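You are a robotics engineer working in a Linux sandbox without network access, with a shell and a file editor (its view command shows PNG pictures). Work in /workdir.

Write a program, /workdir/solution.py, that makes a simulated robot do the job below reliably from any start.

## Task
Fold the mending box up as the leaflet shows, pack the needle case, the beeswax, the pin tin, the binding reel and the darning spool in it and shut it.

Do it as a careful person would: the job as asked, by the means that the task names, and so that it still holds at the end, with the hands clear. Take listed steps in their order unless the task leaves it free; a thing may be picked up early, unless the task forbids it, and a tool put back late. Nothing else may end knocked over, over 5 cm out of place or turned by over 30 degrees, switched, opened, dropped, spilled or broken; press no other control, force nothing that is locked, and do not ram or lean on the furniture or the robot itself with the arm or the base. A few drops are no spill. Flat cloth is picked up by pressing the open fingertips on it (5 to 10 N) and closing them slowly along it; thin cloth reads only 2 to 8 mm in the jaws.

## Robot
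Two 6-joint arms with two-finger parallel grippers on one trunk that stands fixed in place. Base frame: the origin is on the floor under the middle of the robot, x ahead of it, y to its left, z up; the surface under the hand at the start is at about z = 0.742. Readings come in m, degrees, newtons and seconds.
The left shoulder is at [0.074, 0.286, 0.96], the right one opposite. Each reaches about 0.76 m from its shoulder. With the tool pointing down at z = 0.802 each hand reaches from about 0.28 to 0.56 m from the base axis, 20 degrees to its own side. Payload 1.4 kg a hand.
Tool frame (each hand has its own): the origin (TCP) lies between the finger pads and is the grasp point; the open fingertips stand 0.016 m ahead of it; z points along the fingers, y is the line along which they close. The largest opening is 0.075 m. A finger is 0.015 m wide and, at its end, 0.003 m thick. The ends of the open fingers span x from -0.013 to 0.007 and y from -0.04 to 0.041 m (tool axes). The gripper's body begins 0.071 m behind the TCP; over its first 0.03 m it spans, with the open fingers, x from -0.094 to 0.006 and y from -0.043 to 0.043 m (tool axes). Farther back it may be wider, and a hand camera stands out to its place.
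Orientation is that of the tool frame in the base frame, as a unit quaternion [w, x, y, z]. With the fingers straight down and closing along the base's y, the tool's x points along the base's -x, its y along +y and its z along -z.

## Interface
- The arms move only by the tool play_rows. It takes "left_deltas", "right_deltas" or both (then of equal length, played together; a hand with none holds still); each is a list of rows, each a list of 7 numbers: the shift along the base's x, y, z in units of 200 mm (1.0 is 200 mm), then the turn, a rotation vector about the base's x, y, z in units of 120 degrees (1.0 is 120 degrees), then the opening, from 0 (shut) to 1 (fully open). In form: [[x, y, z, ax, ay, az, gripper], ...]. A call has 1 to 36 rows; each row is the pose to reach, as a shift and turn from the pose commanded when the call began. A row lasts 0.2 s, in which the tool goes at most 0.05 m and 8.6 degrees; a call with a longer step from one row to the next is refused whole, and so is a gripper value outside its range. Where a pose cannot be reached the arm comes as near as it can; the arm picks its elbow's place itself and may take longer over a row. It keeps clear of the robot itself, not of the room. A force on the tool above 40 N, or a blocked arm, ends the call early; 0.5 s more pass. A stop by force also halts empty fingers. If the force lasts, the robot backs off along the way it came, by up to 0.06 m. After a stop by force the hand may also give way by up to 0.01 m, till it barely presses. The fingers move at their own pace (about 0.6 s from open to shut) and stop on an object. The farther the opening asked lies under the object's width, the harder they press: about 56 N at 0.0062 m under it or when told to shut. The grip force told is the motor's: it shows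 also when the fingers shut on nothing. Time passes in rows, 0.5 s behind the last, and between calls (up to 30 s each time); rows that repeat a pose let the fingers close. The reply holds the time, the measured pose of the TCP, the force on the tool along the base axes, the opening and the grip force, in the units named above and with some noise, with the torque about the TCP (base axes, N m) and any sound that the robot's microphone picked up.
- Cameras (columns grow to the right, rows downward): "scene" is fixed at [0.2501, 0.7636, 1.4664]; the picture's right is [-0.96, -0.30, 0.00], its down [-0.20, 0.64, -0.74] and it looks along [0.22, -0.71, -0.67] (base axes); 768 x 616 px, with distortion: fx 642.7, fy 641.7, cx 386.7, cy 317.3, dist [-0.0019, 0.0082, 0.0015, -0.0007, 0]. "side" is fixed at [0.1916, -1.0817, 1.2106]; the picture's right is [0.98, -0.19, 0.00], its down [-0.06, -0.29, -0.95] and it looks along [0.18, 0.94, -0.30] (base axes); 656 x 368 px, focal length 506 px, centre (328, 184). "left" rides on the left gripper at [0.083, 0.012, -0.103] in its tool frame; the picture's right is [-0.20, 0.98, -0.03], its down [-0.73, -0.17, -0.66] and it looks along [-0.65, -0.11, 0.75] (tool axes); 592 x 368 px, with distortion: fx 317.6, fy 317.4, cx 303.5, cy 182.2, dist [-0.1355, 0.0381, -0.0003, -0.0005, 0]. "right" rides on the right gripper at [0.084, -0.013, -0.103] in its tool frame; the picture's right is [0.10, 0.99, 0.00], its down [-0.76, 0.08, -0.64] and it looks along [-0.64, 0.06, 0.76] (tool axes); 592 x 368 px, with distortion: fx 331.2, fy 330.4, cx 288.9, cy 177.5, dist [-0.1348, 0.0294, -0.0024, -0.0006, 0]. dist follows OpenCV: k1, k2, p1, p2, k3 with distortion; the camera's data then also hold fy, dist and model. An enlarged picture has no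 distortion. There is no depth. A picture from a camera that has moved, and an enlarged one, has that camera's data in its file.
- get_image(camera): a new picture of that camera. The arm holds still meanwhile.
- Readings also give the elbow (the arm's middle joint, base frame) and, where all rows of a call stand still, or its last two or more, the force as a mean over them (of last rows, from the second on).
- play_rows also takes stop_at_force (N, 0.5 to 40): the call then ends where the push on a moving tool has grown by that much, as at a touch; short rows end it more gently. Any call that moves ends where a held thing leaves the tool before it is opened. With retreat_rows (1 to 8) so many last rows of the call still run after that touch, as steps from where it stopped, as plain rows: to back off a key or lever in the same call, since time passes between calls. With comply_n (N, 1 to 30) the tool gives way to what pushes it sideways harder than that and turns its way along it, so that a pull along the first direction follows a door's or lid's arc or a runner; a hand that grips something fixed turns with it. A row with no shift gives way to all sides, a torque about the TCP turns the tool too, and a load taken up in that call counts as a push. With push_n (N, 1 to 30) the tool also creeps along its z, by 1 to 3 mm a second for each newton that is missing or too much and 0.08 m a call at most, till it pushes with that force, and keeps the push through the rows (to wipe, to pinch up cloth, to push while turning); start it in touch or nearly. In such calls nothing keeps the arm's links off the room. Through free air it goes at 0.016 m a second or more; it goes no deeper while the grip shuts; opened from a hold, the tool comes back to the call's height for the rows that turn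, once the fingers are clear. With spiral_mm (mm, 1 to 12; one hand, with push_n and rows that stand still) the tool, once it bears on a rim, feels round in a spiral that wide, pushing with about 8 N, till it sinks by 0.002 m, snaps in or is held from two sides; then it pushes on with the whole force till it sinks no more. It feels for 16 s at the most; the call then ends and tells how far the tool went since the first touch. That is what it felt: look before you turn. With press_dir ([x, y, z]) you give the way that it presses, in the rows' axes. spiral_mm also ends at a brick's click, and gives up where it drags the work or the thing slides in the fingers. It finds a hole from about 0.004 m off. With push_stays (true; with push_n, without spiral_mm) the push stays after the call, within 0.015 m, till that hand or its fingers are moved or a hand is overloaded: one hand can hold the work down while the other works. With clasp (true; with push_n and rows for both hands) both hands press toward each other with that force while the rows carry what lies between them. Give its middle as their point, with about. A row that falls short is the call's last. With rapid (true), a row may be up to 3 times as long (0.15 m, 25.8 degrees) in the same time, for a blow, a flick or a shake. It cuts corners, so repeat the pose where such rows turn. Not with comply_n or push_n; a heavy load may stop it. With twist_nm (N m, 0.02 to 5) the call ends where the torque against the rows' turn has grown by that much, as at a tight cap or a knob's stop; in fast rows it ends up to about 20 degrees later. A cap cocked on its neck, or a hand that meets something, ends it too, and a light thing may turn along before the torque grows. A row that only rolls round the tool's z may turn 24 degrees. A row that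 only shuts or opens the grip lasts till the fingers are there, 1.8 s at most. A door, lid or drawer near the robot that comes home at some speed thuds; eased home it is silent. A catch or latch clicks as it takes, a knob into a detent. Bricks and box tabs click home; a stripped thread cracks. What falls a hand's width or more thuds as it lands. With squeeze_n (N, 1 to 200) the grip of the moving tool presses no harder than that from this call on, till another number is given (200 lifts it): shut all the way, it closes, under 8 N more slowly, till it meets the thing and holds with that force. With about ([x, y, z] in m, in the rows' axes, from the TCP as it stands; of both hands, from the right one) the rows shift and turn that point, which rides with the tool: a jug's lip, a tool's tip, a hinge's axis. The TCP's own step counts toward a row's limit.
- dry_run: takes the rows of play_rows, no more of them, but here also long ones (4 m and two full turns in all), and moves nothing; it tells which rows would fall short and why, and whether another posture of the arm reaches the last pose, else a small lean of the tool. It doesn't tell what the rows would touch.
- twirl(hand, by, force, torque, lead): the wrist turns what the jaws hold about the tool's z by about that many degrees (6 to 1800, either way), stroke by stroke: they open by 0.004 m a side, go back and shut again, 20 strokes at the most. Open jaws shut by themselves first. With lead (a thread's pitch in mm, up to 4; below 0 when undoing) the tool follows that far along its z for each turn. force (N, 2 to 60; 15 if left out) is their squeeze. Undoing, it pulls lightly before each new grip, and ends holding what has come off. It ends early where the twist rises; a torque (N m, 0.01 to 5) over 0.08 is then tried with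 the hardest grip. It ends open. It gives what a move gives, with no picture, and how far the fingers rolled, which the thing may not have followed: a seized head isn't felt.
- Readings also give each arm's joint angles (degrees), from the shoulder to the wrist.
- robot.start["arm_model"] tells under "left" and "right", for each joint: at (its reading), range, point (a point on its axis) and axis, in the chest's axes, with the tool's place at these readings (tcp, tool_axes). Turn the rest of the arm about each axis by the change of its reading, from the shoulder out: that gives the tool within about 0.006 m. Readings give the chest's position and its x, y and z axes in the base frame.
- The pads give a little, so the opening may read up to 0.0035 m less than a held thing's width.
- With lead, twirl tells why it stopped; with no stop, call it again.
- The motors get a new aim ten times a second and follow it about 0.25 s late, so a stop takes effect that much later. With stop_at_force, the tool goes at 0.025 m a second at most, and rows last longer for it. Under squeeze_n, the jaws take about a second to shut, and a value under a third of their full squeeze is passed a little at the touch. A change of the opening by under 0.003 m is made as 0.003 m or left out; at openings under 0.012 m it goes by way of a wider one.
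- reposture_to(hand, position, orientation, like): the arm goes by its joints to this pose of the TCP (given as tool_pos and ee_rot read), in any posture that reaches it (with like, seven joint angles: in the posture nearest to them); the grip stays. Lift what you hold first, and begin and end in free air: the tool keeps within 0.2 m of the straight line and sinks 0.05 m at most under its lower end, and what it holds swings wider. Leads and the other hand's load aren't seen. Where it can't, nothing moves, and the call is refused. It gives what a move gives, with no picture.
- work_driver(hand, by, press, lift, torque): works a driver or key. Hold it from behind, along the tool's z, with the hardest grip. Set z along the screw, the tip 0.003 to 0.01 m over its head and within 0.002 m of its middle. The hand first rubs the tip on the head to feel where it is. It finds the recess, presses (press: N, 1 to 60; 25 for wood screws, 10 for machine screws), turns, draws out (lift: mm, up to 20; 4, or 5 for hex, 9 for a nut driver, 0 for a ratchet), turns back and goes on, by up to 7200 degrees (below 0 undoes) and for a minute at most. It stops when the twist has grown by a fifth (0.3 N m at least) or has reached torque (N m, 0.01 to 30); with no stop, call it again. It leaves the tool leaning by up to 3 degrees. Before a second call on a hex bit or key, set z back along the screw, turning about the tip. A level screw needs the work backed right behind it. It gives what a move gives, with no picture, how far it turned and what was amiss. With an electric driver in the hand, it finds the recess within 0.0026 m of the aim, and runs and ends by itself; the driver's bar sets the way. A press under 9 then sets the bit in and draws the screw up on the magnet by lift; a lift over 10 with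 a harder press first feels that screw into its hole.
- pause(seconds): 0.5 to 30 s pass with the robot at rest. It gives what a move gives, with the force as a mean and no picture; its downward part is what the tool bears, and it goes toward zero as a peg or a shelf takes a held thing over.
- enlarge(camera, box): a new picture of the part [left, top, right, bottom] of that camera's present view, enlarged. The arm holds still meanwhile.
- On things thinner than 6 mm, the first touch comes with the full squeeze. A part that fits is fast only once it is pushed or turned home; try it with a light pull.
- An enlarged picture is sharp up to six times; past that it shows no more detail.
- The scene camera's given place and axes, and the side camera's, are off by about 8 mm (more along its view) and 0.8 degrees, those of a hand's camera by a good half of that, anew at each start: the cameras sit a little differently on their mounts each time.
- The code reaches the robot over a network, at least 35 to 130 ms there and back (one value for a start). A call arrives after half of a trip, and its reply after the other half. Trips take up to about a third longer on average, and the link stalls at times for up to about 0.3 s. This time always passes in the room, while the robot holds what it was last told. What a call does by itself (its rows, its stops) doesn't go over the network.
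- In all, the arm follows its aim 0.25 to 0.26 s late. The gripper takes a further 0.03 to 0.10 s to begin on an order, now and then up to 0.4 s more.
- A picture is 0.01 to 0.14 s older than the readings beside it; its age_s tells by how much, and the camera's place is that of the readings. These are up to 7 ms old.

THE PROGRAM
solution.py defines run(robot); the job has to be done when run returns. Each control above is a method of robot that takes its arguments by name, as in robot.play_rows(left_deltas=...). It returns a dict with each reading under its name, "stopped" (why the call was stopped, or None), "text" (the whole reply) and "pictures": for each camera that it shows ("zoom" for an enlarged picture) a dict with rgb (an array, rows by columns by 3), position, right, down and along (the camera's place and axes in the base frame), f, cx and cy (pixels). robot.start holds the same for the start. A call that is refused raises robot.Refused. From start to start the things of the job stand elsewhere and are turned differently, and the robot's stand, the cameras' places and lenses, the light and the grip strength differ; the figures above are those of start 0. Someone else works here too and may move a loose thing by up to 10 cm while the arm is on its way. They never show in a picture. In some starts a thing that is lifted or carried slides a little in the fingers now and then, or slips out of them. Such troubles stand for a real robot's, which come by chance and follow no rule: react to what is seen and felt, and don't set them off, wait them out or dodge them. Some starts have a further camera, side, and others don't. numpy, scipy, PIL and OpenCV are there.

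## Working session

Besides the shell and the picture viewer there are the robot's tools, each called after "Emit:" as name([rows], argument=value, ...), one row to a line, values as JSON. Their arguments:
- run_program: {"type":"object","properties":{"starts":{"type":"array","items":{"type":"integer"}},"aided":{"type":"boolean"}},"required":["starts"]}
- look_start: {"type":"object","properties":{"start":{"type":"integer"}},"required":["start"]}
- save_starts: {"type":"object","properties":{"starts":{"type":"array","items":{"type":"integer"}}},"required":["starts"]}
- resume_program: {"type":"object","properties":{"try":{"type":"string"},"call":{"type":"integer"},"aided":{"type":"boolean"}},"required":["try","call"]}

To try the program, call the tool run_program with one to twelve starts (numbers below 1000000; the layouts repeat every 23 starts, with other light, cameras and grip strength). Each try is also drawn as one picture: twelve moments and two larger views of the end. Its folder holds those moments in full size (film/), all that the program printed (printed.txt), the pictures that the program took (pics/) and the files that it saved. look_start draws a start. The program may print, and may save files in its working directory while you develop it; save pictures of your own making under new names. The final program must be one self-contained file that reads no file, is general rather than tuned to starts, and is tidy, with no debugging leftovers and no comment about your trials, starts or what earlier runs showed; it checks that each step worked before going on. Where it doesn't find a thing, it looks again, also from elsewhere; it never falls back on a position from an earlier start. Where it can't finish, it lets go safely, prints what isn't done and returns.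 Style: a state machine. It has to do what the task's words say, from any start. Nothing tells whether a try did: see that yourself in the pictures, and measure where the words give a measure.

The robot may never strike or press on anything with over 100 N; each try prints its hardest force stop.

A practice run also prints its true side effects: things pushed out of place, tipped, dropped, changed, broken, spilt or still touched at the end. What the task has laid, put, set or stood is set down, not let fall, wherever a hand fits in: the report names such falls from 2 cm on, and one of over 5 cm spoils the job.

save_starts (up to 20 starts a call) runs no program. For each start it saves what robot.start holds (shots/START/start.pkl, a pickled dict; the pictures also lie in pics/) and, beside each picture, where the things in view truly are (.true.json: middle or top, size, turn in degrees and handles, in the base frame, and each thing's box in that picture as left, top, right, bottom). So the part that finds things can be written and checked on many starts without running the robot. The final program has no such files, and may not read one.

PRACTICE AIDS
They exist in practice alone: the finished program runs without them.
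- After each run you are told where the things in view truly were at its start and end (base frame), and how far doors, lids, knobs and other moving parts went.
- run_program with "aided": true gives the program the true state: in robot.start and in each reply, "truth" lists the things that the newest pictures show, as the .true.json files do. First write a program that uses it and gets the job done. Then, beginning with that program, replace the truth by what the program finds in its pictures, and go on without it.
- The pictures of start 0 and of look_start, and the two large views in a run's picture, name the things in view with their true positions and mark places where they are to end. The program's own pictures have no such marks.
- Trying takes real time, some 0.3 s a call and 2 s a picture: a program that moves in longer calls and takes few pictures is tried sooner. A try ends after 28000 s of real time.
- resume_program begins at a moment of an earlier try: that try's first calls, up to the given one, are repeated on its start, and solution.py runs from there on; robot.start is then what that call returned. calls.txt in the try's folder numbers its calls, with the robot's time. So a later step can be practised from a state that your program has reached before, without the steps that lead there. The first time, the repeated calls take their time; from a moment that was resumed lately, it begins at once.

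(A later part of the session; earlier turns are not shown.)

```bash
cd /workdir && cat src/base.py src/bench.py dry.py dryall.sh
```

```text
import itertools
import math
import re
from collections import Counter, namedtuple
from contextlib import suppress
from functools import cached_property

import numpy as np
import cv2
from scipy import ndimage
from scipy.optimize import least_squares
from scipy.spatial.distance import cdist
from scipy.spatial.transform import Rotation as Rot

DEG = math.pi / 180
MM = 0.001
UP = np.array([0.0, 0.0, 1.0])


def vec(*a):
    return np.array(a, float)


def unit(v):
    v = np.asarray(v, float)
    return v / np.linalg.norm(v)


def rot(v):
    """Rotation matrix of a rotation vector."""
    return cv2.Rodrigues(np.asarray(v, float))[0]


def rotvec(R):
    return Rot.from_matrix(R).as_rotvec()


def pose(R=None, p=(0, 0, 0)):
    T = np.eye(4)
    if R is not None:
        T[:3, :3] = R
    T[:3, 3] = p
    return T


def inv(T):
    return pose(T[:3, :3].T, -T[:3, :3].T @ T[:3, 3])


def apply(T, P):
    return np.asarray(P, float) @ T[:3, :3].T + T[:3, 3]


def turn_about(point, axis, angle):
    R = rot(np.asarray(axis, float) * angle)
    return pose(R, point - R @ point)


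def blend(A, B, t):
    return pose(rot(rotvec(B[:3, :3] @ A[:3, :3].T) * t) @ A[:3, :3], A[:3, 3] + t * (B[:3, 3] - A[:3, 3]))


def apart(A, B):
    """Distance and angle between two poses."""
    return np.linalg.norm(A[:3, 3] - B[:3, 3]), np.linalg.norm(rotvec(B[:3, :3] @ A[:3, :3].T))


def shifted(T, d):
    return pose(T[:3, :3], T[:3, 3] + np.asarray(d, float))


def aimed(z, x):
    """Tool orientation with the fingers along z and the camera side as near to x as can be."""
    z, x = unit(z), np.asarray(x, float)
    x = unit(x - z * (z @ x))
    return np.column_stack([x, np.cross(z, x), z])


def level_axes(yaw):
    c, s = np.cos(yaw), np.sin(yaw)
    return np.stack([c, s, 0 * c], -1), np.stack([-s, c, 0 * c], -1)


def heading(T):
    return math.atan2(T[1, 0], T[0, 0])


def wrap(angle):
    return (angle + math.pi) % (2 * math.pi) - math.pi


class Stuck(Exception):
    """A step cannot be carried out as things stand."""


def backed(T, distance):
    return shifted(T, -distance * T[:3, 2])


# ---------------------------------------------------------------------------------------------
# The bench: what is known about the surroundings, and safe travel through them
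# ---------------------------------------------------------------------------------------------

PARKING = [vec(swing, -28, 114, 70, 90, 0) * DEG for swing in (-45, -62, -25, -80, 0, 22)]


class Bench(Rig):
    def __init__(self, robot):
        super().__init__(robot)
        self.random = np.random.default_rng(1)
        self.fixed = {name: View(pic) for name, pic in robot.start['pictures'].items() if name in ('scene', 'side')}
        self.lenses = {arm.side: robot.start['pictures'][arm.side] for arm in self.arms}
        for arm in self.arms:
            arm.parking = sorted(PARKING, key=lambda q: self.hidden_by(arm.balls(q, OPEN)))
        self.table = 0.742
        self.box, self.ground = None, Ground()
        self.white, self.items = {}, {}
        self.mind()

    def contains(self, point):
        return (np.abs(apply(inv(self.box.T), point)[:2]) < vec(HALF_W, HALF_D) * MM).all()

    def loose_items(self):
        return [item for item in self.items.values() if not self.contains(item.T[:3, 3])]

    def mind(self, but=None):
        """Keep clear of all items outside the carton but the named one."""
        self.things = np.vstack([vec(9, 9, 9, 0)] + [item.balls for item in self.loose_items() if item.name != but])

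    def adopt(self, box):
        """Take this for the carton's state; what is in it goes along."""
        M = box.T @ inv(self.box.T)
        self.items.update({name: item.placed(M @ item.T) for name, item in self.items.items() if self.contains(item.T[:3, 3])})
        self.box = box

    def hidden_by(self, balls):
        """How much of the space in front of the robot the balls hide from the scene camera, in steps of 2 percent."""
        P = np.mgrid[0.2:0.65:0.03, -0.3:0.5:0.03, 0.75:0.86:0.1].reshape(3, -1).T
        return round(50 * behind(balls, P, self.fixed['scene'].T[:3, 3]).mean())

    def own_room(self, arm, B):
        """The least room between an arm's balls and the robot's trunk or its own shoulder. A pose that is only commanded needs it too."""
        shelf = box_distance(B[..., :3] - arm.errors[8:11], (-0.3, -0.5, 0), (0.16, 0.5, 0.865))
        trunk = np.minimum(shelf, np.hypot(B[..., 0] + 0.02, B[..., 1]) - 0.06) - B[..., 3]
        hand, shoulder = B[..., LINKS:, :], B[..., :4, :] + vec(0, 0, -0.04, 0.012) * np.eye(4)[:, :1]
        own = np.linalg.norm(hand[..., None, :3] - shoulder[..., None, :, :3], axis=-1) - hand[..., 3:] - shoulder[..., None, :, 3]
        return np.minimum(trunk[..., 3:].min(-1), own.min((-1, -2)))

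    def room(self, arm, B):
        """The same, with the things that stand about."""
        height = B[..., 2] - self.table
        about = np.minimum(np.maximum(lookup(self.ground.tall, B), height - TALL), np.maximum(lookup(self.ground.board, B), height - BOARD) + 0.025) - B[..., 3]
        low = height - B[..., 3] < 0.08
        about[low] = np.minimum(about[low], ball_gap(B[low][:, None], self.things) + 0.014)
        return np.minimum(self.own_room(arm, B), about.min(-1))

    def clearances(self, arm, Q, gap):
        """For each posture, the arm's room from what stands about, from the other arm, the table and the carton."""
        other = self.other(arm)
        others = np.vstack([other.balls(q, other.gap) for q in (other.q, other.goal + other.lean(other.goal, other.push))])
        B = np.concatenate([arm.balls(Q, gap), arm.balls(Q, arm.gap)[:, LINKS:LINKS + FINGERS]], 1)
        return np.stack([self.room(arm, B), ball_gap(B, others), (B[..., 2] - B[..., 3]).min(-1) - self.table,
                         panel_gaps(self.box.stack, B).min((1, 2)) if self.box else np.ones(len(Q))], 1)

    def travel(self, arm, q, gap=None, margin=0.025):
        """Take an arm to joint readings q, round everything in its way."""
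        gap = arm.gap if gap is None else gap
        ends = np.array([arm.goal, q])
        least = np.minimum(self.clearances(arm, ends, gap) - 2 * MM, margin)

        def passable(a, b):
            P = np.linspace(a, b, int(np.abs(b - a) @ vec(0.55, 0.55, 0.4, 0.22, 0.2, 0.13) / 0.015) + 2)
            needed = np.minimum(margin, least + 0.06 * np.abs(P[:, None] - ends).max(2, keepdims=True)).min(1)
            return all((self.clearances(arm, P[k], gap) >= needed[k]).all() for k in (slice(1, None, 8), slice(None)))

        def raised(p, height, back=0):
            return np.clip(arm.reach(shifted(backed(arm.true_chain(p)[0], back), UP * height)), arm.low, arm.high)

        def routes():
            yield [q]
            for height in (0.04, 0.09, 0.15):
                yield [raised(arm.goal, height), raised(q, height), q]
                ups = [raised(p, *self.random.uniform(-0.03, 0.12, 2)) for p in (arm.goal, q)]
                via = np.mean(ups, 0) + self.random.uniform() * (PARKING[0] - np.mean(ups, 0)) * (0, 1, 1, 0, 0, 0)
                via = np.clip(via + self.random.normal(size=6) * (5 + tries / 10) * DEG, arm.low, arm.high)
                yield [[via, q], [ups[0], via, ups[1], q], [via, ups[1], q], [ups[0], via, q]][tries % 4]

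        route = next((route for route in routes() if all(passable(a, b) for a, b in zip([arm.goal] + route, route))), None)
        if route is None:
            raise Stuck('no free way for the %s arm' % arm.side)
        self.play({arm: [(p, gap, np.zeros(3)) for p in route]}, 0.22, 40)
        if np.greater(apart(arm.T, arm.aim), (0.008, 2 * DEG)).any():
            log('   astray', arm.side, np.divide(apart(arm.T, arm.aim), (MM, DEG)), arm.bias / MM)  #D
            self.take(self.robot.pause(seconds=0.5))
            arm.restart()
            self.play({arm: [(q, gap, np.zeros(3))]})

    def park(self, *arms):
        for arm in arms:
            if np.abs(arm.goal - arm.parking[0]).max() > DEG:
                self.travel(arm, arm.parking[0])

    def vantage(self, arm, point, distance, bearing=None):
        """A posture from which the hand's camera looks down on the point, if wished from this bearing; or None."""
        Q = self.random.uniform(vec(-30, -20, 35, -30, 40, -112), vec(85, 80, 140, 84, 140, 112), (40000, 6)) * DEG
        C = arm.camera(Q)
        toward = point - C[:, :3, 3]
        far = np.linalg.norm(toward, axis=1)
        toward /= far[:, None]
        wish = -UP if bearing is None else -unit(UP + 0.7 * level_axes(bearing)[0])
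        cost = 3 * np.abs(np.log(far / distance)) + 2 * np.linalg.norm(toward - wish, axis=1) + 0.4 * np.abs(Q - arm.goal).max(1)
        centred = np.where((toward * C[:, :3, 2]).sum(1) > 0.97)[0]
        Q = Q[centred[np.argsort(cost[centred])[:150]]]
        Q = Q[self.clearances(arm, Q, OPEN).min(1) > 0.035] if len(Q) else Q
        return Q[0] if len(Q) else None
from dev import *
import dev,tempfile
exec(open('/workdir/mock.py').read(),dev.__dict__)
class Dry(Job):
    def prepare(s):
        import json
        sh=Shot(s.robot.start['pictures']['scene'],balls=s.all_balls()); tr=json.load(open('/workdir/shots/%d/pics/000_scene.true.json'%s.n)); 
        T={}
        for f in glob.glob('/workdir/shots/%d/pics/*.true.json'%s.n):
            j=json.load(open(f)); T.update({t['name']:t for t in (j if isinstance(j,list) else next(v for v in j.values() if isinstance(v,list)))})
        s.box=Carton(true_pose(T['mending box'])); s.table=s.box.T[2,3]-THICK/2
        sh.slack=np.repeat((.8*DEG,.02),3); sh.T=sh.swing_onto(s.box,3); sh.T=fit(s.box,[sh]).poses[0]; sh.white=sh.card_colour(s.box)
        s.ground=Ground(s.box,[sh]); s.items={k:Item(k,pose(true_pose(T[k])[:3,:3],(*T[k]['centre'][:2],s.table+BOARD))) for k in KINDS}
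        s.ground.mark_board(s.items.values()); s.mind(); s.park(*s.arms); s.ready=True
    def glance(s,*a): pass
    def perform(s,plan): s.last=plan; super().perform(plan)
    def survey(s,*w):
        s.park(*s.arms); p=getattr(s,'last',None); s.last=None
        if not p: return
        f=p.step.script
        if f is ear_fold: s.box=s.box.bent(**{w[0]:89})
        if f is side_fold: s.box=s.box.bent(**{w[0]:43 if p.option['angle']<100 else 86})
        if f is rocking: s.box=s.box.bent(**{w[0]:27 if w[0]=='front' else 37})
        if f is edge_fold: s.box=s.box.bent(**{w[0]:50 if p.option['angle']<120 else 88})
        if f is carrying and w: s.box=s.box.bent(**{w[0]:87})
        if f is seating: s.clicks=2
        if f is rolling: s.clicks=2*(s.n%2); s.box=s.box.bent(top=81,inner=98)
    def seek_items(s,n): s.park(*s.arms); return []
    def spot_items(s,n,sh): return []
    def views_of(s,*a): return []
_save=dev.save
def sv(b,n):
    l=b.__dict__.pop('last',None); _save(b,n); b.last=None
dev.save=sv; dev.check_box=lambda *a:None
dev.find_carton=lambda b,*a:Fit(b,[],[dict(good=np.zeros(1),index=np.zeros(1))],{})
for n in map(int,sys.argv[1:] if __name__=="__main__" else []):
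    os.makedirs('/tmp/dry/%d'%n,exist_ok=True); os.chdir('/tmp/dry/%d'%n); os.system('rm -f log.txt')
    m=dev.Mock(pickle.load(open('/workdir/shots/%d/start.pkl'%n,'rb'))); m.Refused=KeyboardInterrupt
    b=Dry(spy(m)); b.n=n; m.adopt(b); t=time.time(); b.run()
    L=open('log.txt').read(); print('#',n,'cpu %.0f sim %.0f'%(time.time()-t,m.state['clock']),'moves',L.count('] place'),'min merit',sorted(float(l.split()[-1]) for l in L.splitlines() if '==' in l)[:3],flush=True)
#!/bin/bash
cd /workdir; rm -f /tmp/dry_*.txt; echo ${@:-$(seq 0 22)} | tr ' ' '\n' | xargs -P2 -I{} sh -c 'python3 dry.py {} > /tmp/dry_{}.txt 2>&1'
cat /tmp/dry_*.txt | grep -v "^The box\|^Not done" | cut -c1-150
```

```bash
cd /workdir && cat src/ways.py
```

```text
# ---------------------------------------------------------------------------------------------
# Ways to work the carton. Each gives the hand's stations for one choice of grip and posture.
# ---------------------------------------------------------------------------------------------

Station = namedtuple('Station', 'phase T gap box touch push', defaults=((), np.zeros(3)))
BLADE = np.array([(x, y, 16 - back) for back in np.arange(0.3, 50) for x in (5.5, 0, -6.5 - 0.7 * back) for y in (0, 3 + back / 7)]) * MM


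def choices(**values):
    return [dict(zip(values, row)) for row in itertools.product(*values.values())]


def hand_of(name):
    return 1 if name.endswith('R') else -1


def blade(T, gap, fingers=(1, -1)):
    """Points on the edges of the fingers."""
    return apply(T, np.vstack([(BLADE + (0, gap / 2, 0)) * (1, finger, 1) for finger in fingers]))


def touching(T, points, box, panel):
    """The tool moved square to a panel till the first of its points meets the outer face, and that spot of the panel."""
    local = apply(inv(box.frame[panel]), points)
    local = local[within(PANELS[panel]['outline'], local)]
    spot = local[local[:, 2].argmax()]
    return shifted(T, box.along(0, 0, -THICK / 2 - spot[2], panel)), spot / MM


def gripping(box, panel, spot, inward, skew, flip):
    """Tool pose that holds a panel by its faces, with the fingertips at this spot."""
    z = rot(UP * skew * DEG) @ vec(*inward, 0)
    return tip_at(box.frame[panel][:3, :3] @ np.column_stack([flip * np.cross(UP, z), flip * UP, z]), box.at(*spot, 0, panel))


def rocked(box, crease, angle):
    """The whole carton tipped over the front or back edge of its floor."""
    return box.placed(box.T @ turn_about(PANELS[crease]['hinge'], PANELS[crease]['axis'], -angle * DEG))


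def ear_lift(box, ear, flip, follow):
    """One finger bears on the end of a flat ear and takes it up by friction."""
    end, inward = (-130, box.along(0, 1)) if ear.startswith('ear') else (124, box.along(0, -1))
    gap, x = 0.03, hand_of(ear) * (110 if end < 0 else 113)
    R = aimed(-UP + 0.14 * inward, flip * box.along(1, 0))
    pad = TIP - vec(0, gap / 2, 0) * np.sign(R[:, 1] @ inward)

    def at(state, ahead, up=0.0):
        turn = state.frame[ear][:3, :3] @ box.T[:3, :3].T
        turned = rot(rotvec(turn) * follow) @ R
        return pose(turned, state.at(x, end, -1.1, ear) + turn @ inward * ahead + UP * up - turned @ pad), gap, state

    flat = box.bent(**{ear: 0})
    near = NAMES
    way = [Station('over', *at(flat, -0.005, 0.03)), Station('near', *at(flat, -0.005, 0.009)),
           Station('meet', *at(flat, -0.005), near), Station('meet', *at(flat, 0), near, -4 * UP),
           Station('meet', *at(flat, 0.001), near, 3.5 * inward - 4 * UP)]
    for angle in (10, 22, 36, 52, 68):
        state = box.bent(**{ear: angle})
        way.append(Station('lift', *at(state, 0.001), [ear], 3.5 * state.along(0, -np.sign(end), 0, ear)))
    away = shifted(way[-1].T, 0.02 * UP - 0.01 * inward)
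    return way + [Station('leave', away, gap, box.bent(**{ear: 32})), Station('leave', shifted(away, 0.02 * UP), gap, box.bent(**{ear: 32}))], 0


def straddling(box, panel, T, spot, gap, run):
    """Stations that bring the open fingers round a panel and shut them, and by how much they rub it on the way."""
    T = tip_at(T[:3, :3], box.at(*spot, 0, panel))
    normal = box.along(0, 0, 1, panel)
    inward = unit(T[:3, 2] - normal * (normal @ T[:3, 2]))
    T = shifted(T, 0.009 * (T[:3, 2] - inward))
    T = shifted(T, UP * max(0, box.T[2, 3] - 0.5 * MM - blade(T, gap)[:, 2].min()))
    rub = 0
    for finger in (1, -1):
        local = apply(inv(box.frame[panel]), blade(T, gap, [finger]))
        rub = (THICK / 2 - local[within(PANELS[panel]['outline'], local), 2] * np.sign(finger * T[:3, 1] @ normal)).max(initial=rub)
    near = shifted(T, 2 * MM * UP - run * inward)
    return [Station('over', backed(near, 0.025), gap, box), Station('near', near, gap, box),
            Station('meet', T, gap, box, [panel]), Station('grip', T, 0.0, box, [panel])], rub


def releasing(station, run):
    return [station._replace(phase='open', gap=0.024), station._replace(phase='leave', gap=0.024, T=backed(station.T, run))]


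def side_fold(box, ear, twist, skew, flip, angle, backward=0):
    """Take a raised ear by its faces, and with it swing the side wall up to this angle. Past upright the ear is bent back."""
    side, m = PANELS[ear]['parent'], hand_of(ear)
    end = -1 if ear.startswith('ear') else 1
    spot = (m * 115, end * 104 - 2)

    def held(phase, wall, bend):
        state = box.bent(**{side: wall, ear: bend})
        return Station(phase, gripping(state, ear, spot, (-m, 0), m * end * skew, flip), 0.0, state, [ear, side])

    start, rest = box[side] + twist, resting(angle) + 5
    way, rub = straddling(box, ear, held('bend', start, box[ear]).T, spot, 0.026, 0.03)
    way += [held('bend', wall, np.interp(wall, (85, 112, 128), (box[ear], 2, -backward))) for wall in np.linspace(start, angle, 7)]
    way += [held('ease', wall, np.interp(wall, (95, 128), (box[ear] if angle <= 90 else 5, -backward))) for wall in np.linspace(angle, rest, 4)[1:]]
    return way + releasing(way[-1], 0.05), rub / 0.005 + abs(skew - 10) / 200 + twist / 300


def leaning(box, tilt, bearing, roll):
    return box.T[:3, :3] @ rot(tilt * DEG * level_axes(bearing * DEG)[0]) @ aimed(-UP, level_axes(roll * DEG)[0])


def bearing_on(R, gap, fingers, box, panel, edge, depth):
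    """Tool pose in which the fingers bear on a wall's outer face this far in from its edge, or with their flank on that edge."""
    F, axis = box.frame[panel], PANELS[panel]['axis']
    inward, z = np.cross(axis, UP), R[:, 2] @ F[:3, :3]
    slope = rot(axis * max(0, math.atan2(-z[2], z @ inward)))
    inward, ahead, edge = F[:3, :3] @ slope @ inward, F[:3, :3] @ slope @ UP, box.at(*edge, -1.5, panel)
    P = blade(pose(R), gap, fingers)
    start = P[(P @ (R[:, 2] + ahead / 3)).argmax()]
    P = P[(start - P) @ inward < depth] - start
    return pose(R, edge + depth * inward - start - (P @ ahead).max() * ahead)


def ear_fold(box, ear, tilt, bearing, roll, follow, angle):
    """Shut fingertips sweep a standing ear round, well past square."""
    end, R = -1 if ear.startswith('ear') else 1, leaning(box, tilt, bearing, roll)
    way, cost = [], 0
    for bend in np.linspace(min(box[ear], 20), angle, 6):
        state = box.bent(**{ear: bend})
        T = tip_at(R @ rot(-UP * hand_of(ear) * end * follow * bend * DEG), state.at(hand_of(ear) * 111, end * 113, 0, ear))
        met, spot = touching(T, blade(T, 0), state, ear)
        cost = max(cost, (apart(met, T)[0] / 0.014) ** 2, (110 - abs(spot[1])) / 20)
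        way.append(Station('bend', met, 0.0, state, [ear], state.along(0, 0, 1.5, ear)))
    clear = shifted(way[0].T, way[0].box.along(0, 0, -0.012, ear))
    eased = [station._replace(phase='ease', push=np.zeros(3)) for station in way[-2:1:-1]]
    return [Station('over', shifted(clear, 0.045 * UP), 0.0, box), Station('near', clear, 0.0, box)] + way + eased + [
        eased[-1]._replace(phase='leave', T=backed(eased[-1].T, 0.055))], cost


def rocking(box, crease, side, skew, flip, angle):
    """Hold a side wall and tip the tray onto its front or back wall, which the table folds."""
    m, end = hand_of(side), -1 if crease == 'front' else 1
    spot = (m * 109, end * 40)

    def held(phase, tilt, bend):
        state = rocked(box.bent(**{crease: max(tilt, bend)}), crease, tilt)
        return Station(phase, shifted(gripping(state, side, spot, (-m, 0), -m * end * skew, flip), UP * MM * min(tilt, 2)), 0.0, state, [side])

    way = straddling(box, side, held('meet', 0, 0).T, spot, 0.026, 0.048)[0]
    way += [held('bend', tilt, box[crease]) for tilt in np.linspace(0, angle, 6)[1:]]
    way += [held('ease', tilt, resting(angle) + 5) for tilt in np.linspace(angle, 0, 6)[1:]]
    return way + releasing(way[-1], 0.06), abs(skew - 20) / 200


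def carrying(box, panel, along, twist, skew, flip, route):
    """Take the carton by a wall that stands up, and slide it through the poses of the route."""
    m = hand_of(panel)
    spot, inward = ((along, -97), (0, 1)) if panel == 'front' else ((m * 111, along), (-m, 0))
    held = box.bent(**{panel: box[panel] + twist})
    T = gripping(held, panel, spot, inward, skew, flip)
    way, touch = straddling(box, panel, T, spot, 0.032, 0.042)[0], [panel]
    if panel == 'front':
        middle, touch = box.along(0, 0.0033), ['front', 'top', 'inner', 'earL', 'earR']
        way, T = [s._replace(T=shifted(s.T, middle), touch=touch) for s in way], shifted(T, middle)
    way += [Station('carry', place @ inv(box.T) @ T, 0.0, held.placed(place), touch) for place in [box.T] + route]
    return way + releasing(way[-1], 0.05), abs(skew) / 150 + twist / 150


def towing(box, ear, tilt, flip, route):
    """Take the flat blank lightly by the edges of a raised ear, and slide it through the poses of the route."""
    def at(phase, place, height, gap):
        state = box.placed(place)
        R = aimed(-UP, flip * state.along(0, 1)) @ rot(vec(0, tilt * DEG, 0))
        spot = state.at(hand_of(ear) * 114, -95 if ear.startswith('ear') else 93, height + 7 * abs(R[2, 0]))
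        return Station(phase, tip_at(R, spot), gap, state, [ear, PANELS[ear]['parent'], 'front', 'back'])

    way = [at('over', box.T, 55, 0.052), at('near', box.T, 28, 0.052), at('meet', box.T, 4, 0.052), at('nip', box.T, 4, 0.038)]
    way += [at('tow', place, 5, 0.038) for place in route]
    return way + [at('open', route[-1], 5, 0.05), at('leave', route[-1], 55, 0.05)], abs(tilt) / 100


def dragging(box, spot, tilt, bearing, roll, route):
    """Press the shut fingertips on the floor and slide the carton through the poses of a route that does not turn it."""
    def at(phase, place, height, push=np.zeros(3)):
        state = box.placed(place)
        return Station(phase, tip_at(R, state.at(*spot, height + 6 * abs(R[2, 0]))), 0.0, state, ['floor'], push)

    R = leaning(box, tilt, bearing, roll)
    way = [at('over', box.T, 50), at('near', box.T, 10), at('meet', box.T, 0), at('meet', box.T, 0, -6 * UP)]
    way += [at('drag', place, 0, 4 * unit((place - before)[:3, 3]) - 6 * UP) for before, place in zip([box.T] + route, route)]
    return way + [at('leave', route[-1], height) for height in (2, 50)], tilt / 200


def seating(box, x, force, skew, roll):
    """Press on top of the double wall, over a tab."""
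    def at(phase, height, push=0):
        return Station(phase, tip_at(R, box.at(x, -71, 45 + height - push * GIVE / MM)), 0.0, box, NAMES, -push * UP)

    R = leaning(box, skew, 90, roll)
    way = [at('over', 35), at('near', 10), at('meet', 0), at('meet', 0, force), at('meet', -1, force), at('leave', 0), at('leave', 35)]
    return way, abs(skew) / 100 + 0.3 * abs(math.cos(roll * DEG))


def rolling(box, x, skew, flip, tilt):
    """One finger pushes the inner wall up and over, both press the double wall shut, and the first drags its tabs down into the floor."""
    def posture(curl):
        R = box.T[:3, :3] @ rot(vec(np.interp(curl, (90, 155), (tilt, 0)) * DEG, 0, 0)) @ rot(vec(0, skew * DEG, 0)) @ aimed(-UP, (flip, 0, 0))
        return R, np.sign(R[:, 1] @ box.along(0, 1))

    def at(phase, front, top, inner, force):
        state, curl = box.bent(front=front, top=top, inner=inner), top + inner
        (R, finger), gap = posture(curl), np.interp(front, (30, 70), (0.012, 0.046))
        if curl > 90:
            gap = min(gap, apply(inv(box.T), state.at(x, -156.4, -1.5, 'inner'))[1] + 0.0785 + 0.004 * (curl < 170))
        push = state.along(0, 0, force, 'inner')
        push[:2] *= np.interp(curl, (90, 140), (1, 0))
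        return Station(phase, bearing_on(R, gap, [finger], state, 'inner', (x, -168.4), 0.012), gap, state, touch, push)

    def raising(phase, front, force):
        """A wall that has been rolled before stays curled; then the outer finger raises it."""
        if curled < 70:
            return at(phase, front, box['top'] + 3 * force, box['inner'] + 2.5 * force, force)
        (R, finger), state = posture(0), box.bent(front=front)
        return Station(phase, bearing_on(R, 0.06, [-finger], state, 'front', (x, -119.8), 0.009), 0.06, state, touch, state.along(0, 0, 2.5 * force, 'front'))

    touch, curled = ['front', 'top', 'inner'], box['top'] + box['inner']
    first = raising('near', box['front'], 0)
    way = [first._replace(phase='over', T=shifted(first.T, box.along(0, -0.03, 0.03))), first._replace(T=shifted(first.T, box.along(0, -0.012)))]
    way += [raising('raise', front, 2) for front in np.linspace(box['front'], 90, 4)]
    way += [at('roll', 91, top, 13, 5) for top in (15, 30, 45, 60, 75, 90) if top + 13 > curled]
    way += [at('roll', 90, 92, inner, 6) for inner in (25, 38, 50, 62, 74)]
    last = at('press', 90, 90, 90, 0)._replace(gap=0.0, touch=touch + ['floor'])
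    way += [last] + [last._replace(phase='lock', gap=0.015, push=box.along(0, -13, -force)) for force in (4, 10, 15)]
    return way + releasing(last, 0.07), abs(skew) / 120 + abs(x) / 200 + abs(tilt - 30) / 100


def edge_fold(box, panel, along, skew, flip, twist, sink, angle):
    """Take a wing or the flap by its faces and bend it to this angle, while the lid sinks by `sink` degrees."""
    m = hand_of(panel)
    spot, inward = ((along, 279.5), (0, -1)) if panel == 'flap' else ((m * 103, 205 + along / 2), (-m, 0))

    def held(phase, bend, low):
        state = rocked(box.bent(**{panel: bend}), 'back', low)
        return Station(phase, gripping(state, panel, spot, inward, skew, flip), 0.0, state, [panel])

    way = straddling(box, panel, held('bend', box[panel] + twist, 0).T, spot, 0.034, 0.035)[0]
    way += [held('bend', *both) for both in np.linspace((box[panel] + twist, 0), (angle, sink), 6)]
    way += [held('ease', *both) for both in np.linspace((angle, sink), (resting(angle) + 5, 0), 4)[1:]]
    return way + releasing(way[-1], 0.045), abs(skew) / 250 + sink / 250 + twist / 300


def spanning(box, upper, lower, skew, flip):
    """Tool pose and opening that put one fingertip on each of two points, which lie one behind the other."""
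    x, y = -flip * box.along(1, 0), flip * unit(upper - lower)
    R = rot(flip * y * skew * DEG) @ np.column_stack([x, y, np.cross(x, y)])
    return pose(R, (upper + lower) / 2 - R @ (TIP - vec(0.006, 0, 0) * np.sign(skew) * flip)), np.linalg.norm(upper - lower)


def steadying(box, depth, skew, flip):
    """Hold the tray down and back while the lid comes over: one fingertip on top of the front wall, one before it."""
    T, gap = spanning(box, box.at(0, -71.5, 44.5), box.at(0, -78, 44.5 - depth), skew, flip)
    touch, after = ['front', 'top', 'inner', 'earL', 'earR'], box.bent(back=90, lid=58)

    def at(phase, y, z, state=box, push=(0, 0)):
        return Station(phase, shifted(T, box.along(0, y, z) * MM), gap, state, touch, box.along(0, *push))

    return [at('over', -35, 25), at('near', -14, 4), at('meet', 0, 4), at('meet', 0, 0, box, (0, -5)), at('hold', 0, 0, after, (6, -18)),
            at('leave', 0, 0, after), at('leave', -20, 12, after)], abs(skew) / 120 + abs(depth - 10) / 20


def lid_push(box, x, tilt, bearing, roll):
    """Shut fingertips bring the lid up and over, and then stand behind the back wall."""
    R = leaning(box, tilt, bearing, roll)

    def at(phase, back, lid, depth):
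        state = box.bent(back=back, lid=lid)
        T = bearing_on(R, 0, (1, -1), state, 'lid', (x, 263.2), depth * MM)
        return Station(phase, T, 0.0, state, ['lid', 'flap'], state.along(0, 0, 220 / (143 - depth), 'lid'))

    first = at('near', box['back'], box['lid'], 20)._replace(push=np.zeros(3))
    clear = shifted(first.T, box.along(0, 0.018))
    way = [first._replace(phase='over', T=shifted(clear, box.along(0, 0.025, 0.03))), first._replace(T=clear)]
    way += [at('raise', *stage, 20) for stage in ((48, 8), (60, 15), (72, 20), (80, 28)) if sum(stage) > box['back'] + box['lid']]
    way += [at('lower', *stage) for stage in ((85, 32, 55), (90, 34, 85), (90, 42, 88), (90, 50, 90), (90, 58, 90))]
    state = box.bent(back=90, lid=62)
    T = shifted(bearing_on(R, 0, (1, -1), state, 'back', (x, 119.7), 0.01), box.along(0, -0.002))
    behind, touch = shifted(T, box.along(0, 0.015)), ['lid', 'back', 'rearL', 'rearR']
    way += [Station('round', P, 0.0, state, touch) for P in (shifted(way[-1].T, box.along(0, 0.012, 0.012)), shifted(behind, 0.035 * UP), behind)]
    state = state.bent(lid=90, flap=90)
    return way + [Station('brace', T, 0.0, state, touch, box.along(0, -1)), Station('leave', behind, 0.0, state, touch),
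                  Station('leave', backed(behind, 0.05), 0.0, state)], abs(x) / 150 + abs(bearing - 180) / 300


def tucking(box, x, skew, flip):
    """One fingertip holds the lid down, the other bends the flap in and leads it behind the front wall."""
    def at(phase, lid, flap, upper, lower, force):
        state = box.bent(back=90, lid=lid, flap=flap)
        T, gap = spanning(box, state.at(x, 119.7 + upper, -1.5, 'lid'), state.at(x, 119.7 + lower[0], lower[1], 'lid'), skew, flip)
        return Station(phase, T, gap, state, ['lid', 'flap', 'top', 'inner', 'front', 'earL', 'earR'], state.along(0, *force, 'lid'))

    def bending(phase, lid, flap, clear=0):
        lower = 143.5 + (24 * math.cos(flap * DEG) + 1.5) / math.sin(flap * DEG) + clear
        return at(phase, lid, flap, min(lower - 36, 131), (lower, 24), (-max(0, flap - box['flap']) ** 0.5 / 2, 1.3))

    first = bending('hold', 62, box['flap'], 4)
    above = first._replace(box=first.box.bent(lid=58), push=np.zeros(3))
    way = [above._replace(phase='over', T=shifted(first.T, 0.055 * UP)), above._replace(phase='near', T=shifted(first.T, 0.028 * UP)), first]
    way += [bending('tuck', *stage) for stage in ((63, 70), (65, 90), (68, 103), (72, 111), (78.5, 111)) if stage[1] > box['flap']]
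    way += [at('free', 79, 97, 100, lower, (0, 2)) for lower in ((145, 17), (152, 8), (152, -4))]
    way += [at('shut', 90, 90, 100, (151, -4), (0, 4)), at('press', 90, 90, 100, (151, -4), (0, 12))]
    eased = way[-1]._replace(phase='ease', push=np.zeros(3))
    return way + [eased, eased._replace(phase='leave', T=shifted(eased.T, 0.05 * UP))], abs(x) / 150 + abs(skew) / 150


def round_item(box, item, yaw, tilt, gap):
    """Stations that come down to an item from above the walls."""
    R = item.T[:3, :3] @ aimed(-UP, level_axes(yaw * DEG)[0]) @ rot(vec(0, tilt * DEG, 0))
    T = tip_at(R, item.T[:3, 3] + UP * item.size[2] / 2 + 2 * MM * R[:, 0])
    T = backed(T, (blade(T, 0)[:, 2].min() - item.T[2, 3] - 4.5 * MM) / R[2, 2])
    return [Station('over', shifted(T, UP * (box.T[2, 3] + 0.064 - item.T[2, 3])), gap, box),
            Station('near', shifted(T, UP * item.size[2]), gap, box), Station('meet', T, gap, box, ['floor'])]


def crowding(balls, others):
    """A cost that grows from 0 to 1 as the room between the balls and the other items shrinks from 10 mm to 1 mm."""
    return max([(0.01 - ball_gap(balls, other.balls)) / 0.009 for other in others] + [0])


def finger_balls(station):
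    P = blade(station.T, station.gap)[::5]
    return np.c_[P, 0 * P[:, 0]]


def picking(box, item, yaw, tilt, play, others):
    way = round_item(box, item, yaw, tilt, item.size[int(yaw % 180 == 0)] + play * MM)
    cost = (18 - play) / 30 + abs(tilt) / 300 + 0.15 * (yaw % 180 != 0 and not item.round)
    return way + [way[0]._replace(phase='lift', gap=0.0)], cost + crowding(finger_balls(way[-1]), others) / 2


def stowed(box, item):
    """Whether an item stands on the carton's floor, out of the way of the wings and the flap."""
    return (np.abs(apply(inv(box.T), item.balls[:, :3])[:, :2] - (0, 4 * MM)) < (0.08, 0.064)).all()


def stowing(box, item, yaw, tilt, slot, turn, others):
    item = item.placed(box.T @ pose(rot(UP * turn * DEG), vec(*slot, 1.5) * MM))
    way = round_item(box, item, yaw, tilt, item.size[int(yaw % 180 == 0)] + 8 * MM)
    cost = abs(tilt) / 300 + 0.1 * (turn % 180 != 0 and not item.round)
    return way + [way[0]._replace(phase='leave')], cost + crowding(np.vstack([item.balls, finger_balls(way[-1])]), others)


def resting(angle):
    """The angle that a crease springs back to after it was bent this far."""
    return np.interp(angle, (15, 47, 87, 108, 137, 170), (0, 19, 43, 55, 76, 111))
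```

```bash
cd /workdir && cat src/watch.py src/debug.py; cat ed.py lg.sh
```

```text
# ---------------------------------------------------------------------------------------------
# Looking: calibration on the flat blank, then keeping track of the carton and the items
# ---------------------------------------------------------------------------------------------


class Watcher(Bench):
    def all_balls(self):
        return np.vstack([arm.balls(arm.q, arm.width) for arm in self.arms])

    def hand_shot(self, arm):
        pic = self.robot.get_image(camera=arm.side)['pictures'][arm.side]
        return Shot(pic, arm.camera(arm.q), self.all_balls(), (0.25 * DEG, MM), self.white.get(arm.side))

    def fixed_shot(self, camera, points=None):
        """A fixed camera's picture, enlarged round the points if there are any."""
        view = self.fixed[camera]
        if points is None:
            pic = self.robot.get_image(camera=camera)['pictures'][camera]
        else:
            U, size = np.nan_to_num(view.project(points)), vec(view.w, view.h)
            half = size * np.clip(((np.ptp(U, axis=0) + 30) / size).max(), 0.2, 0.95) / 2
            middle = np.clip((U.max(0) + U.min(0)) / 2, half, size - half)
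            pic = self.robot.enlarge(camera=camera, box=[int(v) for v in (*(middle - half), *(middle + half))])['pictures']['zoom']
        return Shot(pic, view.T, self.all_balls(), (0.05 * DEG, MM), self.white.get(camera))

    def register(self, camera):
        """Find a fixed camera's true pose from the flat blank. Tells whether it sees enough of it."""
        for points in (None, self.box.outline()):
            shot = self.fixed_shot(camera, points)
            shot.slack = np.repeat((0.8 * DEG, 20 * MM), 3)
            if points is None:
                shot.T = shot.swing_onto(self.box, 3)
            _, (self.fixed[camera].T,), found, _ = fit(self.box, [shot])
        count, part = share(found)
        log('register', camera, count, part)  #D
        if count > 100 and part > 0.7:
            self.white[camera] = shot.card_colour(self.box)
        return camera in self.white

    def find_blank(self):
        """Find the flat blank, and with it the table's height and the fixed cameras' true poses."""
        for _ in PARKING:
            self.park(*self.arms)
            for camera in sorted(self.fixed):
                shot = self.fixed_shot(camera)
                shot.slack = np.repeat((0.8 * DEG, 8 * MM), 3)
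                box, _, found, _ = fit(search_blank(shot, self.table), [shot], place=(0, 0, 0.1, 0.03, 0.03, 0.008), radii=(8, 6, 4, 3, 2))
                count, part = share(found)
                log('blank', camera, count, part)  #D
                if count > 120 and part > 0.7:
                    self.box, self.table = box, box.T[2, 3] - THICK / 2
                    self.fixed = {name: view for name, view in self.fixed.items() if self.register(name)}
                    return
            for arm in self.arms:
                arm.parking.append(arm.parking.pop(0))
        raise Stuck('the flat box is nowhere to be seen')

    def refind_blank(self):
        """Follow the flat blank with a fixed camera; returns how far it has moved."""
        before = self.box
        shot = self.fixed_shot(min(self.fixed), before.outline())
        box, _, found, _ = fit(before, [shot], place=(0, 0, 0.1, 0.03, 0.03, 0), radii=(14, 8, 5, 3, 2))
        if share(found)[1] < 0.8:
            shot = self.fixed_shot(min(self.fixed))
            box, _, found, _ = fit(search_blank(shot, before.T[2, 3]), [shot], place=(0, 0, 0.1, 0.03, 0.03, 0))
        if share(found)[0] < 60 or share(found)[1] < 0.65:
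            return None
        self.box = box
        return np.linalg.norm(box.outline() - before.outline(), axis=1).max()

    def telling_postures(self, arm, count):
        """Postures whose pictures of the blank together tell most about the arm's errors."""
        lens, nudges, offers = Shot(self.lenses[arm.side]), np.diag(ERROR_SPREAD) * 0.01, []
        lens.dark[:] = 0
        back = inv(self.box.T)
        tries = self.random.uniform(vec(-35, 0, 40, -15, 50, -110), vec(85, 80, 140, 82, 130, 110), (60000, 6)) * DEG
        others = self.other(arm).balls(self.other(arm).goal, OPEN)
        for q, T in zip(tries, arm.chain(tries)[0]):
            x, y, z = apply(back, T[:3, 3])
            short = np.linalg.norm((T[:3, 3] - arm.base)[:2]) - np.linalg.norm((self.box.T[:3, 3] - arm.base)[:2])
            if not 0.075 < z < 0.2 or T[2, 2] > -0.6 or math.hypot(x, y) > 0.27 or short > 0.09:
                continue
            lens.balls = arm.balls(q, OPEN)
            index, flat, U, n, _ = lens.edges(self.box, arm.camera(q))
            if len(U) < 130 or min(self.room(arm, lens.balls), ball_gap(lens.balls, others)) < 0.03:
                continue
            P, tip = self.box.carry(index, flat), apply(arm.true_chain(q)[0], TIP)
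            J = np.nan_to_num([((lens.project(P, arm.camera(q, arm.errors + d)) - U) * n).sum(1) * 100 for d in nudges])
            K = np.array([apply(arm.true_chain(q, arm.errors + d)[0], TIP) - tip for d in nudges])
            offers.append((q, J @ J.T / 30, K @ K.T))
            if len(offers) == 120:
                break
        if len(offers) < count:
            raise Stuck('the %s camera gets no good view of the box' % arm.side)
        known, weight, chosen = np.eye(len(nudges)), sum(o[2] for o in offers), []
        for _ in range(count):
            q, gain, _ = offers.pop(int(np.argmin([np.trace(np.linalg.solve(known + o[1], weight)) for o in offers])))
            known = known + gain
            chosen.append(q)
        return sorted(chosen, key=lambda q: q[5])

    def sight(self, arm, q):
        """Go to a posture and find the blank's edges in the hand camera's picture."""
        self.travel(arm, q, OPEN)
        shot = self.hand_shot(arm)
        shot.slack = np.repeat((3 * DEG, 15 * MM), 3)
        shot.T = shot.swing_onto(self.box, 8)
        found, = fit(self.box, [shot], radii=(12, 8, 5, 3, 2)).found
        count, part = share([found])
        if count > 60 and part > 0.75:
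            return arm.q.copy(), shot, self.box, {key: value[found['good']][::2] for key, value in found.items()}

    def calibrate(self, arm):
        """Find the errors of an arm's readings and of its camera's mount, with the blank as the target. Gives the shots."""
        def misses(x, sightings):
            return [shot.misses(box, arm.camera(q, ERROR_USUAL + x * ERROR_SPREAD), found) for q, shot, box, found in sightings]

        def solve(sightings):
            x = least_squares(lambda x: np.r_[np.concatenate(misses(x, sightings)) / 3, x], np.zeros(len(ERROR_USUAL))).x
            return x, np.array([np.sqrt((r ** 2).mean()) for r in misses(x, sightings)])

        sightings = []
        for count in (11, 8, 8):
            for q in self.telling_postures(arm, count):
                seen = self.sight(arm, q)
                if seen is None or solve(sightings + [seen])[1].max() > 1.5:
                    self.refind_blank()
                    seen = self.sight(arm, q)
                if seen:
                    x, rms = solve(sightings + [seen])
                    if rms.max() < 2:
                        sightings.append(seen)
                        arm.errors = ERROR_USUAL + x * ERROR_SPREAD
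            self.park(arm)
            if (self.refind_blank() or 0) > 2 * MM:
                sightings, arm.errors = [], ERROR_USUAL.copy()
            if len(sightings) >= 9:
                log('cal', arm.side, len(sightings), rms, arm.errors[:8] / DEG, arm.errors[8:11] / MM, arm.errors[11:14] / DEG, arm.errors[14:17] / MM)  #D
                self.white[arm.side] = np.median([shot.card_colour(box) for _, shot, box, _ in sightings], 0)
                for q, shot, box, _ in sightings:
                    shot.T, shot.white = arm.camera(q), shot.card_colour(box)
                return [shot for _, shot, _, _ in sightings]
        raise Stuck('the %s arm could not be calibrated' % arm.side)

    def view_from(self, point, distance, bearing=None):
        """A list with a hand camera's shot of the point, or an empty one where neither hand can see it."""
        for arm in sorted(self.arms, key=lambda arm: np.linalg.norm(arm.base - point - (0 if bearing is None else 0.2 * level_axes(bearing)[0]))):
            self.park(self.other(arm))
            q = self.vantage(arm, point, distance, bearing)
            if q is not None:
                self.travel(arm, q, OPEN)
                return [self.hand_shot(arm)]
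        return []

    def views_of(self, points, margin):
        around = points[:, None] + margin * np.vstack([np.eye(3), -np.eye(3)[:2]])
        return [self.fixed_shot(camera, around.reshape(-1, 3)) for camera in self.fixed]

    def map_ground(self, shots):
        self.ground = Ground(self.box, shots)
        self.spot_items(KINDS, shots)
        self.ground.mark_board(self.items.values())

    def level(self, point):
        """The height of whatever an item at this point would stand on; None where there can be none."""
        if self.contains(point):
            return self.table + THICK
        if lookup(self.ground.edge, point) > 0 and min(np.linalg.norm((point - arm.base)[:2]) for arm in self.arms) < 0.75:
            return self.table + BOARD * (lookup(self.ground.taken, point) < 0.008)

    def spot_items(self, names, shots):
        """Look for these items in the shots; returns the names of those that are not there."""
        missing = []
        for name in names:
            known = [self.items[name]] if name in self.items else self.items.values()
            item = find_item(name, shots, self.table, self.level, np.mean([k.T[:3, 3] for k in known], 0) if known else None)
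            item = check_item(self, name, item, shots)  #D
            if item:
                self.items[name] = item
            else:
                missing.append(name)
        self.mind()
        return missing

    def seek_items(self, names):
        """Look for these items from one place after another; returns the names of those that stay unseen."""
        self.park(*self.arms)
        last = np.array([item.T[:3, 3] for name, item in self.items.items() if name in names or len(self.items) < len(KINDS)] or [vec(0.45, -0.1, self.table)])
        names = self.spot_items(names, self.views_of(last, 0.11))
        for point, distance, bearing in ((None, 0.22, None), (None, 0.3, math.pi), (self.box.at(0, 0), 0.28, None), (vec(0.4, 0, self.table), 0.4, None)):
            for name in list(names)[:None if point is None else 1]:
                if name in names:
                    there = self.items[name].T[:3, 3] if name in self.items else last.mean(0)
                    names = self.spot_items(names, self.view_from(there if point is None else point, distance, bearing))
        return names

    def survey(self, *worked):
        """Find the carton with the arms out of the way, looking from more sides while it or a crease just worked is in doubt."""
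        self.park(*self.arms)
        guess, extra = self.box, []
        shots = self.views_of(guess.outline(), 0.04)
        for bearing, reach, turn in ((None, 0.14, 40), (-2.0, 0.14, 40), (2.0, 0.2, 180), (math.pi, 0, 0), (None, 0, 0)):
            result = find_carton(guess, shots + extra, 0.032, 12, worked)
            if share(result.found)[1] < 0.7 and reach:
                wide = self.views_of(guess.outline(), reach) + extra
                moved = search_place(guess, wide, reach, turn)
                if np.dot(apart(moved.T, result.box.T), (1, 0.1)) > 0.01 and credit(moved, wide).sum() > credit(guess.placed(result.box.T), wide).sum():
                    guess, shots = moved, self.views_of(moved.outline(), 0.04)
                    result = find_carton(guess, shots + extra, 0.012, 4, worked)
            count, part = share(result.found)
            unsure = [name for name in result.box.loose if in_doubt(result, name, name in worked)]
            check_box(self, result, shots + extra, guess, worked, unsure)  #D
            if count > 120 and part > 0.7 and result.doubt['floor'] < 1.5 and not unsure or len(extra) == 4:
                break
            extra += self.view_from(result.box.outline()[EDGE_OF == NAMES.index(unsure[0])].mean(0) if unsure else result.box.at(0, 40), 0.28, bearing)
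        if count < 80 or part < 0.5:
            raise Stuck('the box is not to be made out')
        self.adopt(result.box)
        mend_box(self)  #D

    def glance(self, *arms):
        """Make sure, with the hands at the work, that the carton has stayed where it was."""
        shots = self.views_of(self.box.outline(), 0.02) + [self.hand_shot(arm) for arm in arms]
        result = fit(self.box, shots, (0, 0, 0.02, 0.003, 0.003, 0), dict.fromkeys(NAMES[1:], 0.5), (6, 4, 3, 2))
        count, part = share(result.found)
        check_box(self, result, shots, self.box, 'glance', [])  #D
        if count > 50 and part > 0.55:
            self.adopt(result.box)
        elif sum(len(f['good']) for f in result.found) > 100 and part < 0.45:
            raise Stuck('the box has been moved')

import pickle, time as _time
np.set_printoptions(linewidth=200, suppress=True, precision=2)
class Spy:
    """dev wrapper: counts calls, keeps truth"""
    def __init__(s, robot):
        s.r = robot; s.start = robot.start; s.Refused = robot.Refused; s.n = 0; s.truth = {}; s.last = None; s.clock = 0
    def __getattr__(s, name):
        def f(**kw):
            s.n += 1
            r = getattr(s.r, name)(**kw); s.last = r; s.clock = r.get('clock', s.clock)
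            if name in ('play_rows', 'pause'): s.truth = {}
            elif 'truth' in r: s.truth.update({t['name'].replace('mending box ', ''): t for t in r['truth']})
            odd = [l for l in r['text'].splitlines() if not l.startswith(('left_', 'right_', 'clock', 'chest', 'taken', 'stops so far')) and 'joints allow' not in l and 'times; it' not in l]
            if odd: log('  REPLY', odd)
            return r
        return f
SPY = None
def log(*a):
    with open('log.txt', 'a') as f: print('[%d %.0fs]' % (SPY.n, SPY.clock) if SPY else '', *[round(float(x), 2) if isinstance(x, (float, np.floating)) else x for x in a], file=f)
def spy(robot):
    global SPY
    SPY = Spy(robot); return SPY
TRUE = {'left side': 'sideL', 'right side': 'sideR', 'left front ear': 'earL', 'right front ear': 'earR', 'left back ear': 'rearL', 'right back ear': 'rearR', 'front wall': 'front', 'wall top': 'top', 'inner wall': 'inner', 'back wall': 'back', 'lid': 'lid', 'left lid wing': 'wingL', 'right lid wing': 'wingR', 'lid flap': 'flap'}
def true_angles(): return {TRUE[k]: t['now'] for k, t in SPY.truth.items() if k in TRUE}
def tell(*a):
    b = SPY.truth.get('mending box', {})
    log(*a, '| TRUE', b.get('centre'), b.get('yaw'), b.get('tilt'), ' '.join('%s=%g' % kv for kv in sorted(true_angles().items()) if kv[1]))
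def plain(o):
    if isinstance(o, dict): return {k: plain(v) for k, v in o.items()}
    if isinstance(o, (list, tuple)): return (list if isinstance(o, list) else tuple)(plain(v) for v in o)
    if isinstance(o, Arm): return {'__arm': o.side}
    if type(o).__name__ in ('Carton', 'View', 'Shot', 'Item', 'Ground'): return {'__c': type(o).__name__, 'd': plain({k: v for k, v in o.__dict__.items() if k not in ('colour', 'pale', 'dark', 'grain')})}
    return o
def unplain(o, arms):
    if isinstance(o, dict):
        if '__arm' in o: return arms[o['__arm']]
        if '__c' in o:
            c = globals()[o['__c']]; x = c.__new__(c); x.__dict__.update(unplain(o['d'], arms)); return x
        return {k: unplain(v, arms) for k, v in o.items()}
    if isinstance(o, (list, tuple)): return type(o)(unplain(v, arms) for v in o)
    return o
def save(b, name):
    d = plain({k: v for k, v in b.__dict__.items() if k != 'robot'})
    pickle.dump((d, {a.side: a.__dict__ for a in b.arms}, SPY.n), open('ck_%s.pkl' % name, 'wb')); log('SAVED', name)
def load(path, cls, robot=None):
    d, ad, n = pickle.load(open(path, 'rb')); arms = {}
    for k, v in ad.items(): arms[k] = Arm.__new__(Arm); arms[k].__dict__.update({'push': np.zeros(3), **v})
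    b = cls.__new__(cls); b.__dict__.update(unplain(d, arms))
    b.tries = Counter(b.tries)
    if robot: b.robot = spy(robot); SPY.n = n
    return b
def local(b, P): return apply(inv(b.box.T), P) / MM

MEND = False
def true_pose(t): return pose(rot(UP * t['yaw'] * DEG), t['centre'])
def true_box(b):
    if 'mending box' not in SPY.truth or not hasattr(b, 'off'): return None
    T = b.off @ true_pose(SPY.truth['mending box']); T[2, 3] = b.box.T[2, 3]
    return Carton(T, {**b.box.angles, **true_angles()})
def jpeg(shots):
    out = plain(shots)
    for s in out: s['d']['rgb'] = cv2.imencode('.webp', s['d']['rgb'], [cv2.IMWRITE_WEBP_QUALITY, 101])[1]
    return out
def check_box(b, r, shots, guess, worked, unsure):
    t = true_box(b); e = ''
    if t: e = 'ERR %.1fmm %.1f ' % tuple(np.divide(apart(t.T, r.box.T), (MM, DEG))) + ' '.join('%s%+.0f' % (k, r.box[k] - v) for k, v in true_angles().items() if abs(r.box[k] - v) > 4) + ' tilt' * (SPY.truth['mending box'].get('tilt', 0) > 1)
    log('  ' + (worked if isinstance(worked, str) else 'survey (%.3f %.3f %.0f) ' % (*r.box.T[:2, 3], heading(r.box.T) / DEG) + ' '.join('%s=%.0f' % (k, r.box[k]) for k in worked)), '%d %.2f' % share(r.found), *unsure, e)
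    pickle.dump(dict(plain(dict(true=t, known=list(true_angles()), guess=guess, worked=worked, got=r.box)), shots=jpeg(shots)), open('look_%04d.pkl' % SPY.n, 'wb'))
def mend_box(b):
    t = true_box(b)
    if t and MEND and (apart(t.T, b.box.T)[0] > .006 or any(abs(b.box[k] - v) > 9 for k, v in true_angles().items() if k not in ('top', 'inner'))): log('MENDED'); b.box = t
def check_item(b, name, item, shots):
    t = SPY.truth.get(name)
    if hasattr(b, 'off'):
        e = (item.T[:3, 3] + UP * item.size[2] / 2 - apply(b.off, t['centre'])) / MM if t and item else np.zeros(3)
        if not item or np.abs(e).max() > 5:
            log('  item', name, item and item.note, e); pickle.dump(dict(plain(dict(true=t, box=b.box, table=b.table)), shots=jpeg(shots)), open('item_%04d.pkl' % SPY.n, 'wb'))
    return item
def show_ground(b, shots):
    s = b.fixed_shot(min(b.fixed)); g = b.ground
    if 'mending box' in SPY.truth: b.off = b.box.T @ inv(true_pose(SPY.truth['mending box']))
    im = sample(s.rgb, s.project(np.dstack([CELLS, 0 * CELLS[..., 0] + b.table]))) // 2
    im[g.edge < 0, 2] += 100; im[g.board < 0, 1] += 100; im[g.tall < 0, 0] += 120; cv2.imwrite('ground.png', im[::-1, ::-1, ::-1])
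    pickle.dump(dict(plain(dict(box=b.box, items=b.items, truth=SPY.truth)), shots=jpeg(shots + [s])), open('ground.pkl', 'wb')); log('items', len(b.items))
def trace(b, arm, s):
    if not hasattr(b, 'off'): return
    b.robot.get_image(camera=min(b.fixed))
    log('    .', s.phase, 'err', (arm.tip - apply(arm.aim, TIP)) @ b.box.T[:3, :3] / MM, 'F %.1f w %.1f' % (np.linalg.norm(arm.push), arm.width / MM),
        ' '.join('%s=%.0f/%.0f' % (k, v, s.box[k]) for k, v in sorted(true_angles().items()) if abs(v - b.box[k]) > 4 or abs(v - s.box[k]) > 4))
def final(b):
    b.robot.get_image(camera='scene'); tell('END')
"""tiny patch helpers"""
def sub(m, old, new):
    p='/workdir/src/%s.py'%m; s=open(p).read()
    assert s.count(old)==1,(m,old[:60],s.count(old))
    open(p,'w').write(s.replace(old,new))
def between(m, a, b, new):
    p='/workdir/src/%s.py'%m; s=open(p).read()
    i=s.index(a); j=s.index(b,i) if b else len(s)
    open(p,'w').write(s[:i]+new+s[j:])
#!/bin/bash
# lg.sh rundir-glob from to : compact log between call numbers
awk -F'[][ ]' -v a=${2:-0} -v b=${3:-99999} '$2+0>=a && $2+0<=b' runs/$1*/log.txt | grep -v "SAVED st" | sed -E 's/ +/ /g; s/ [0-9]+s\]/]/' | cut -c1-${4:-170}
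```

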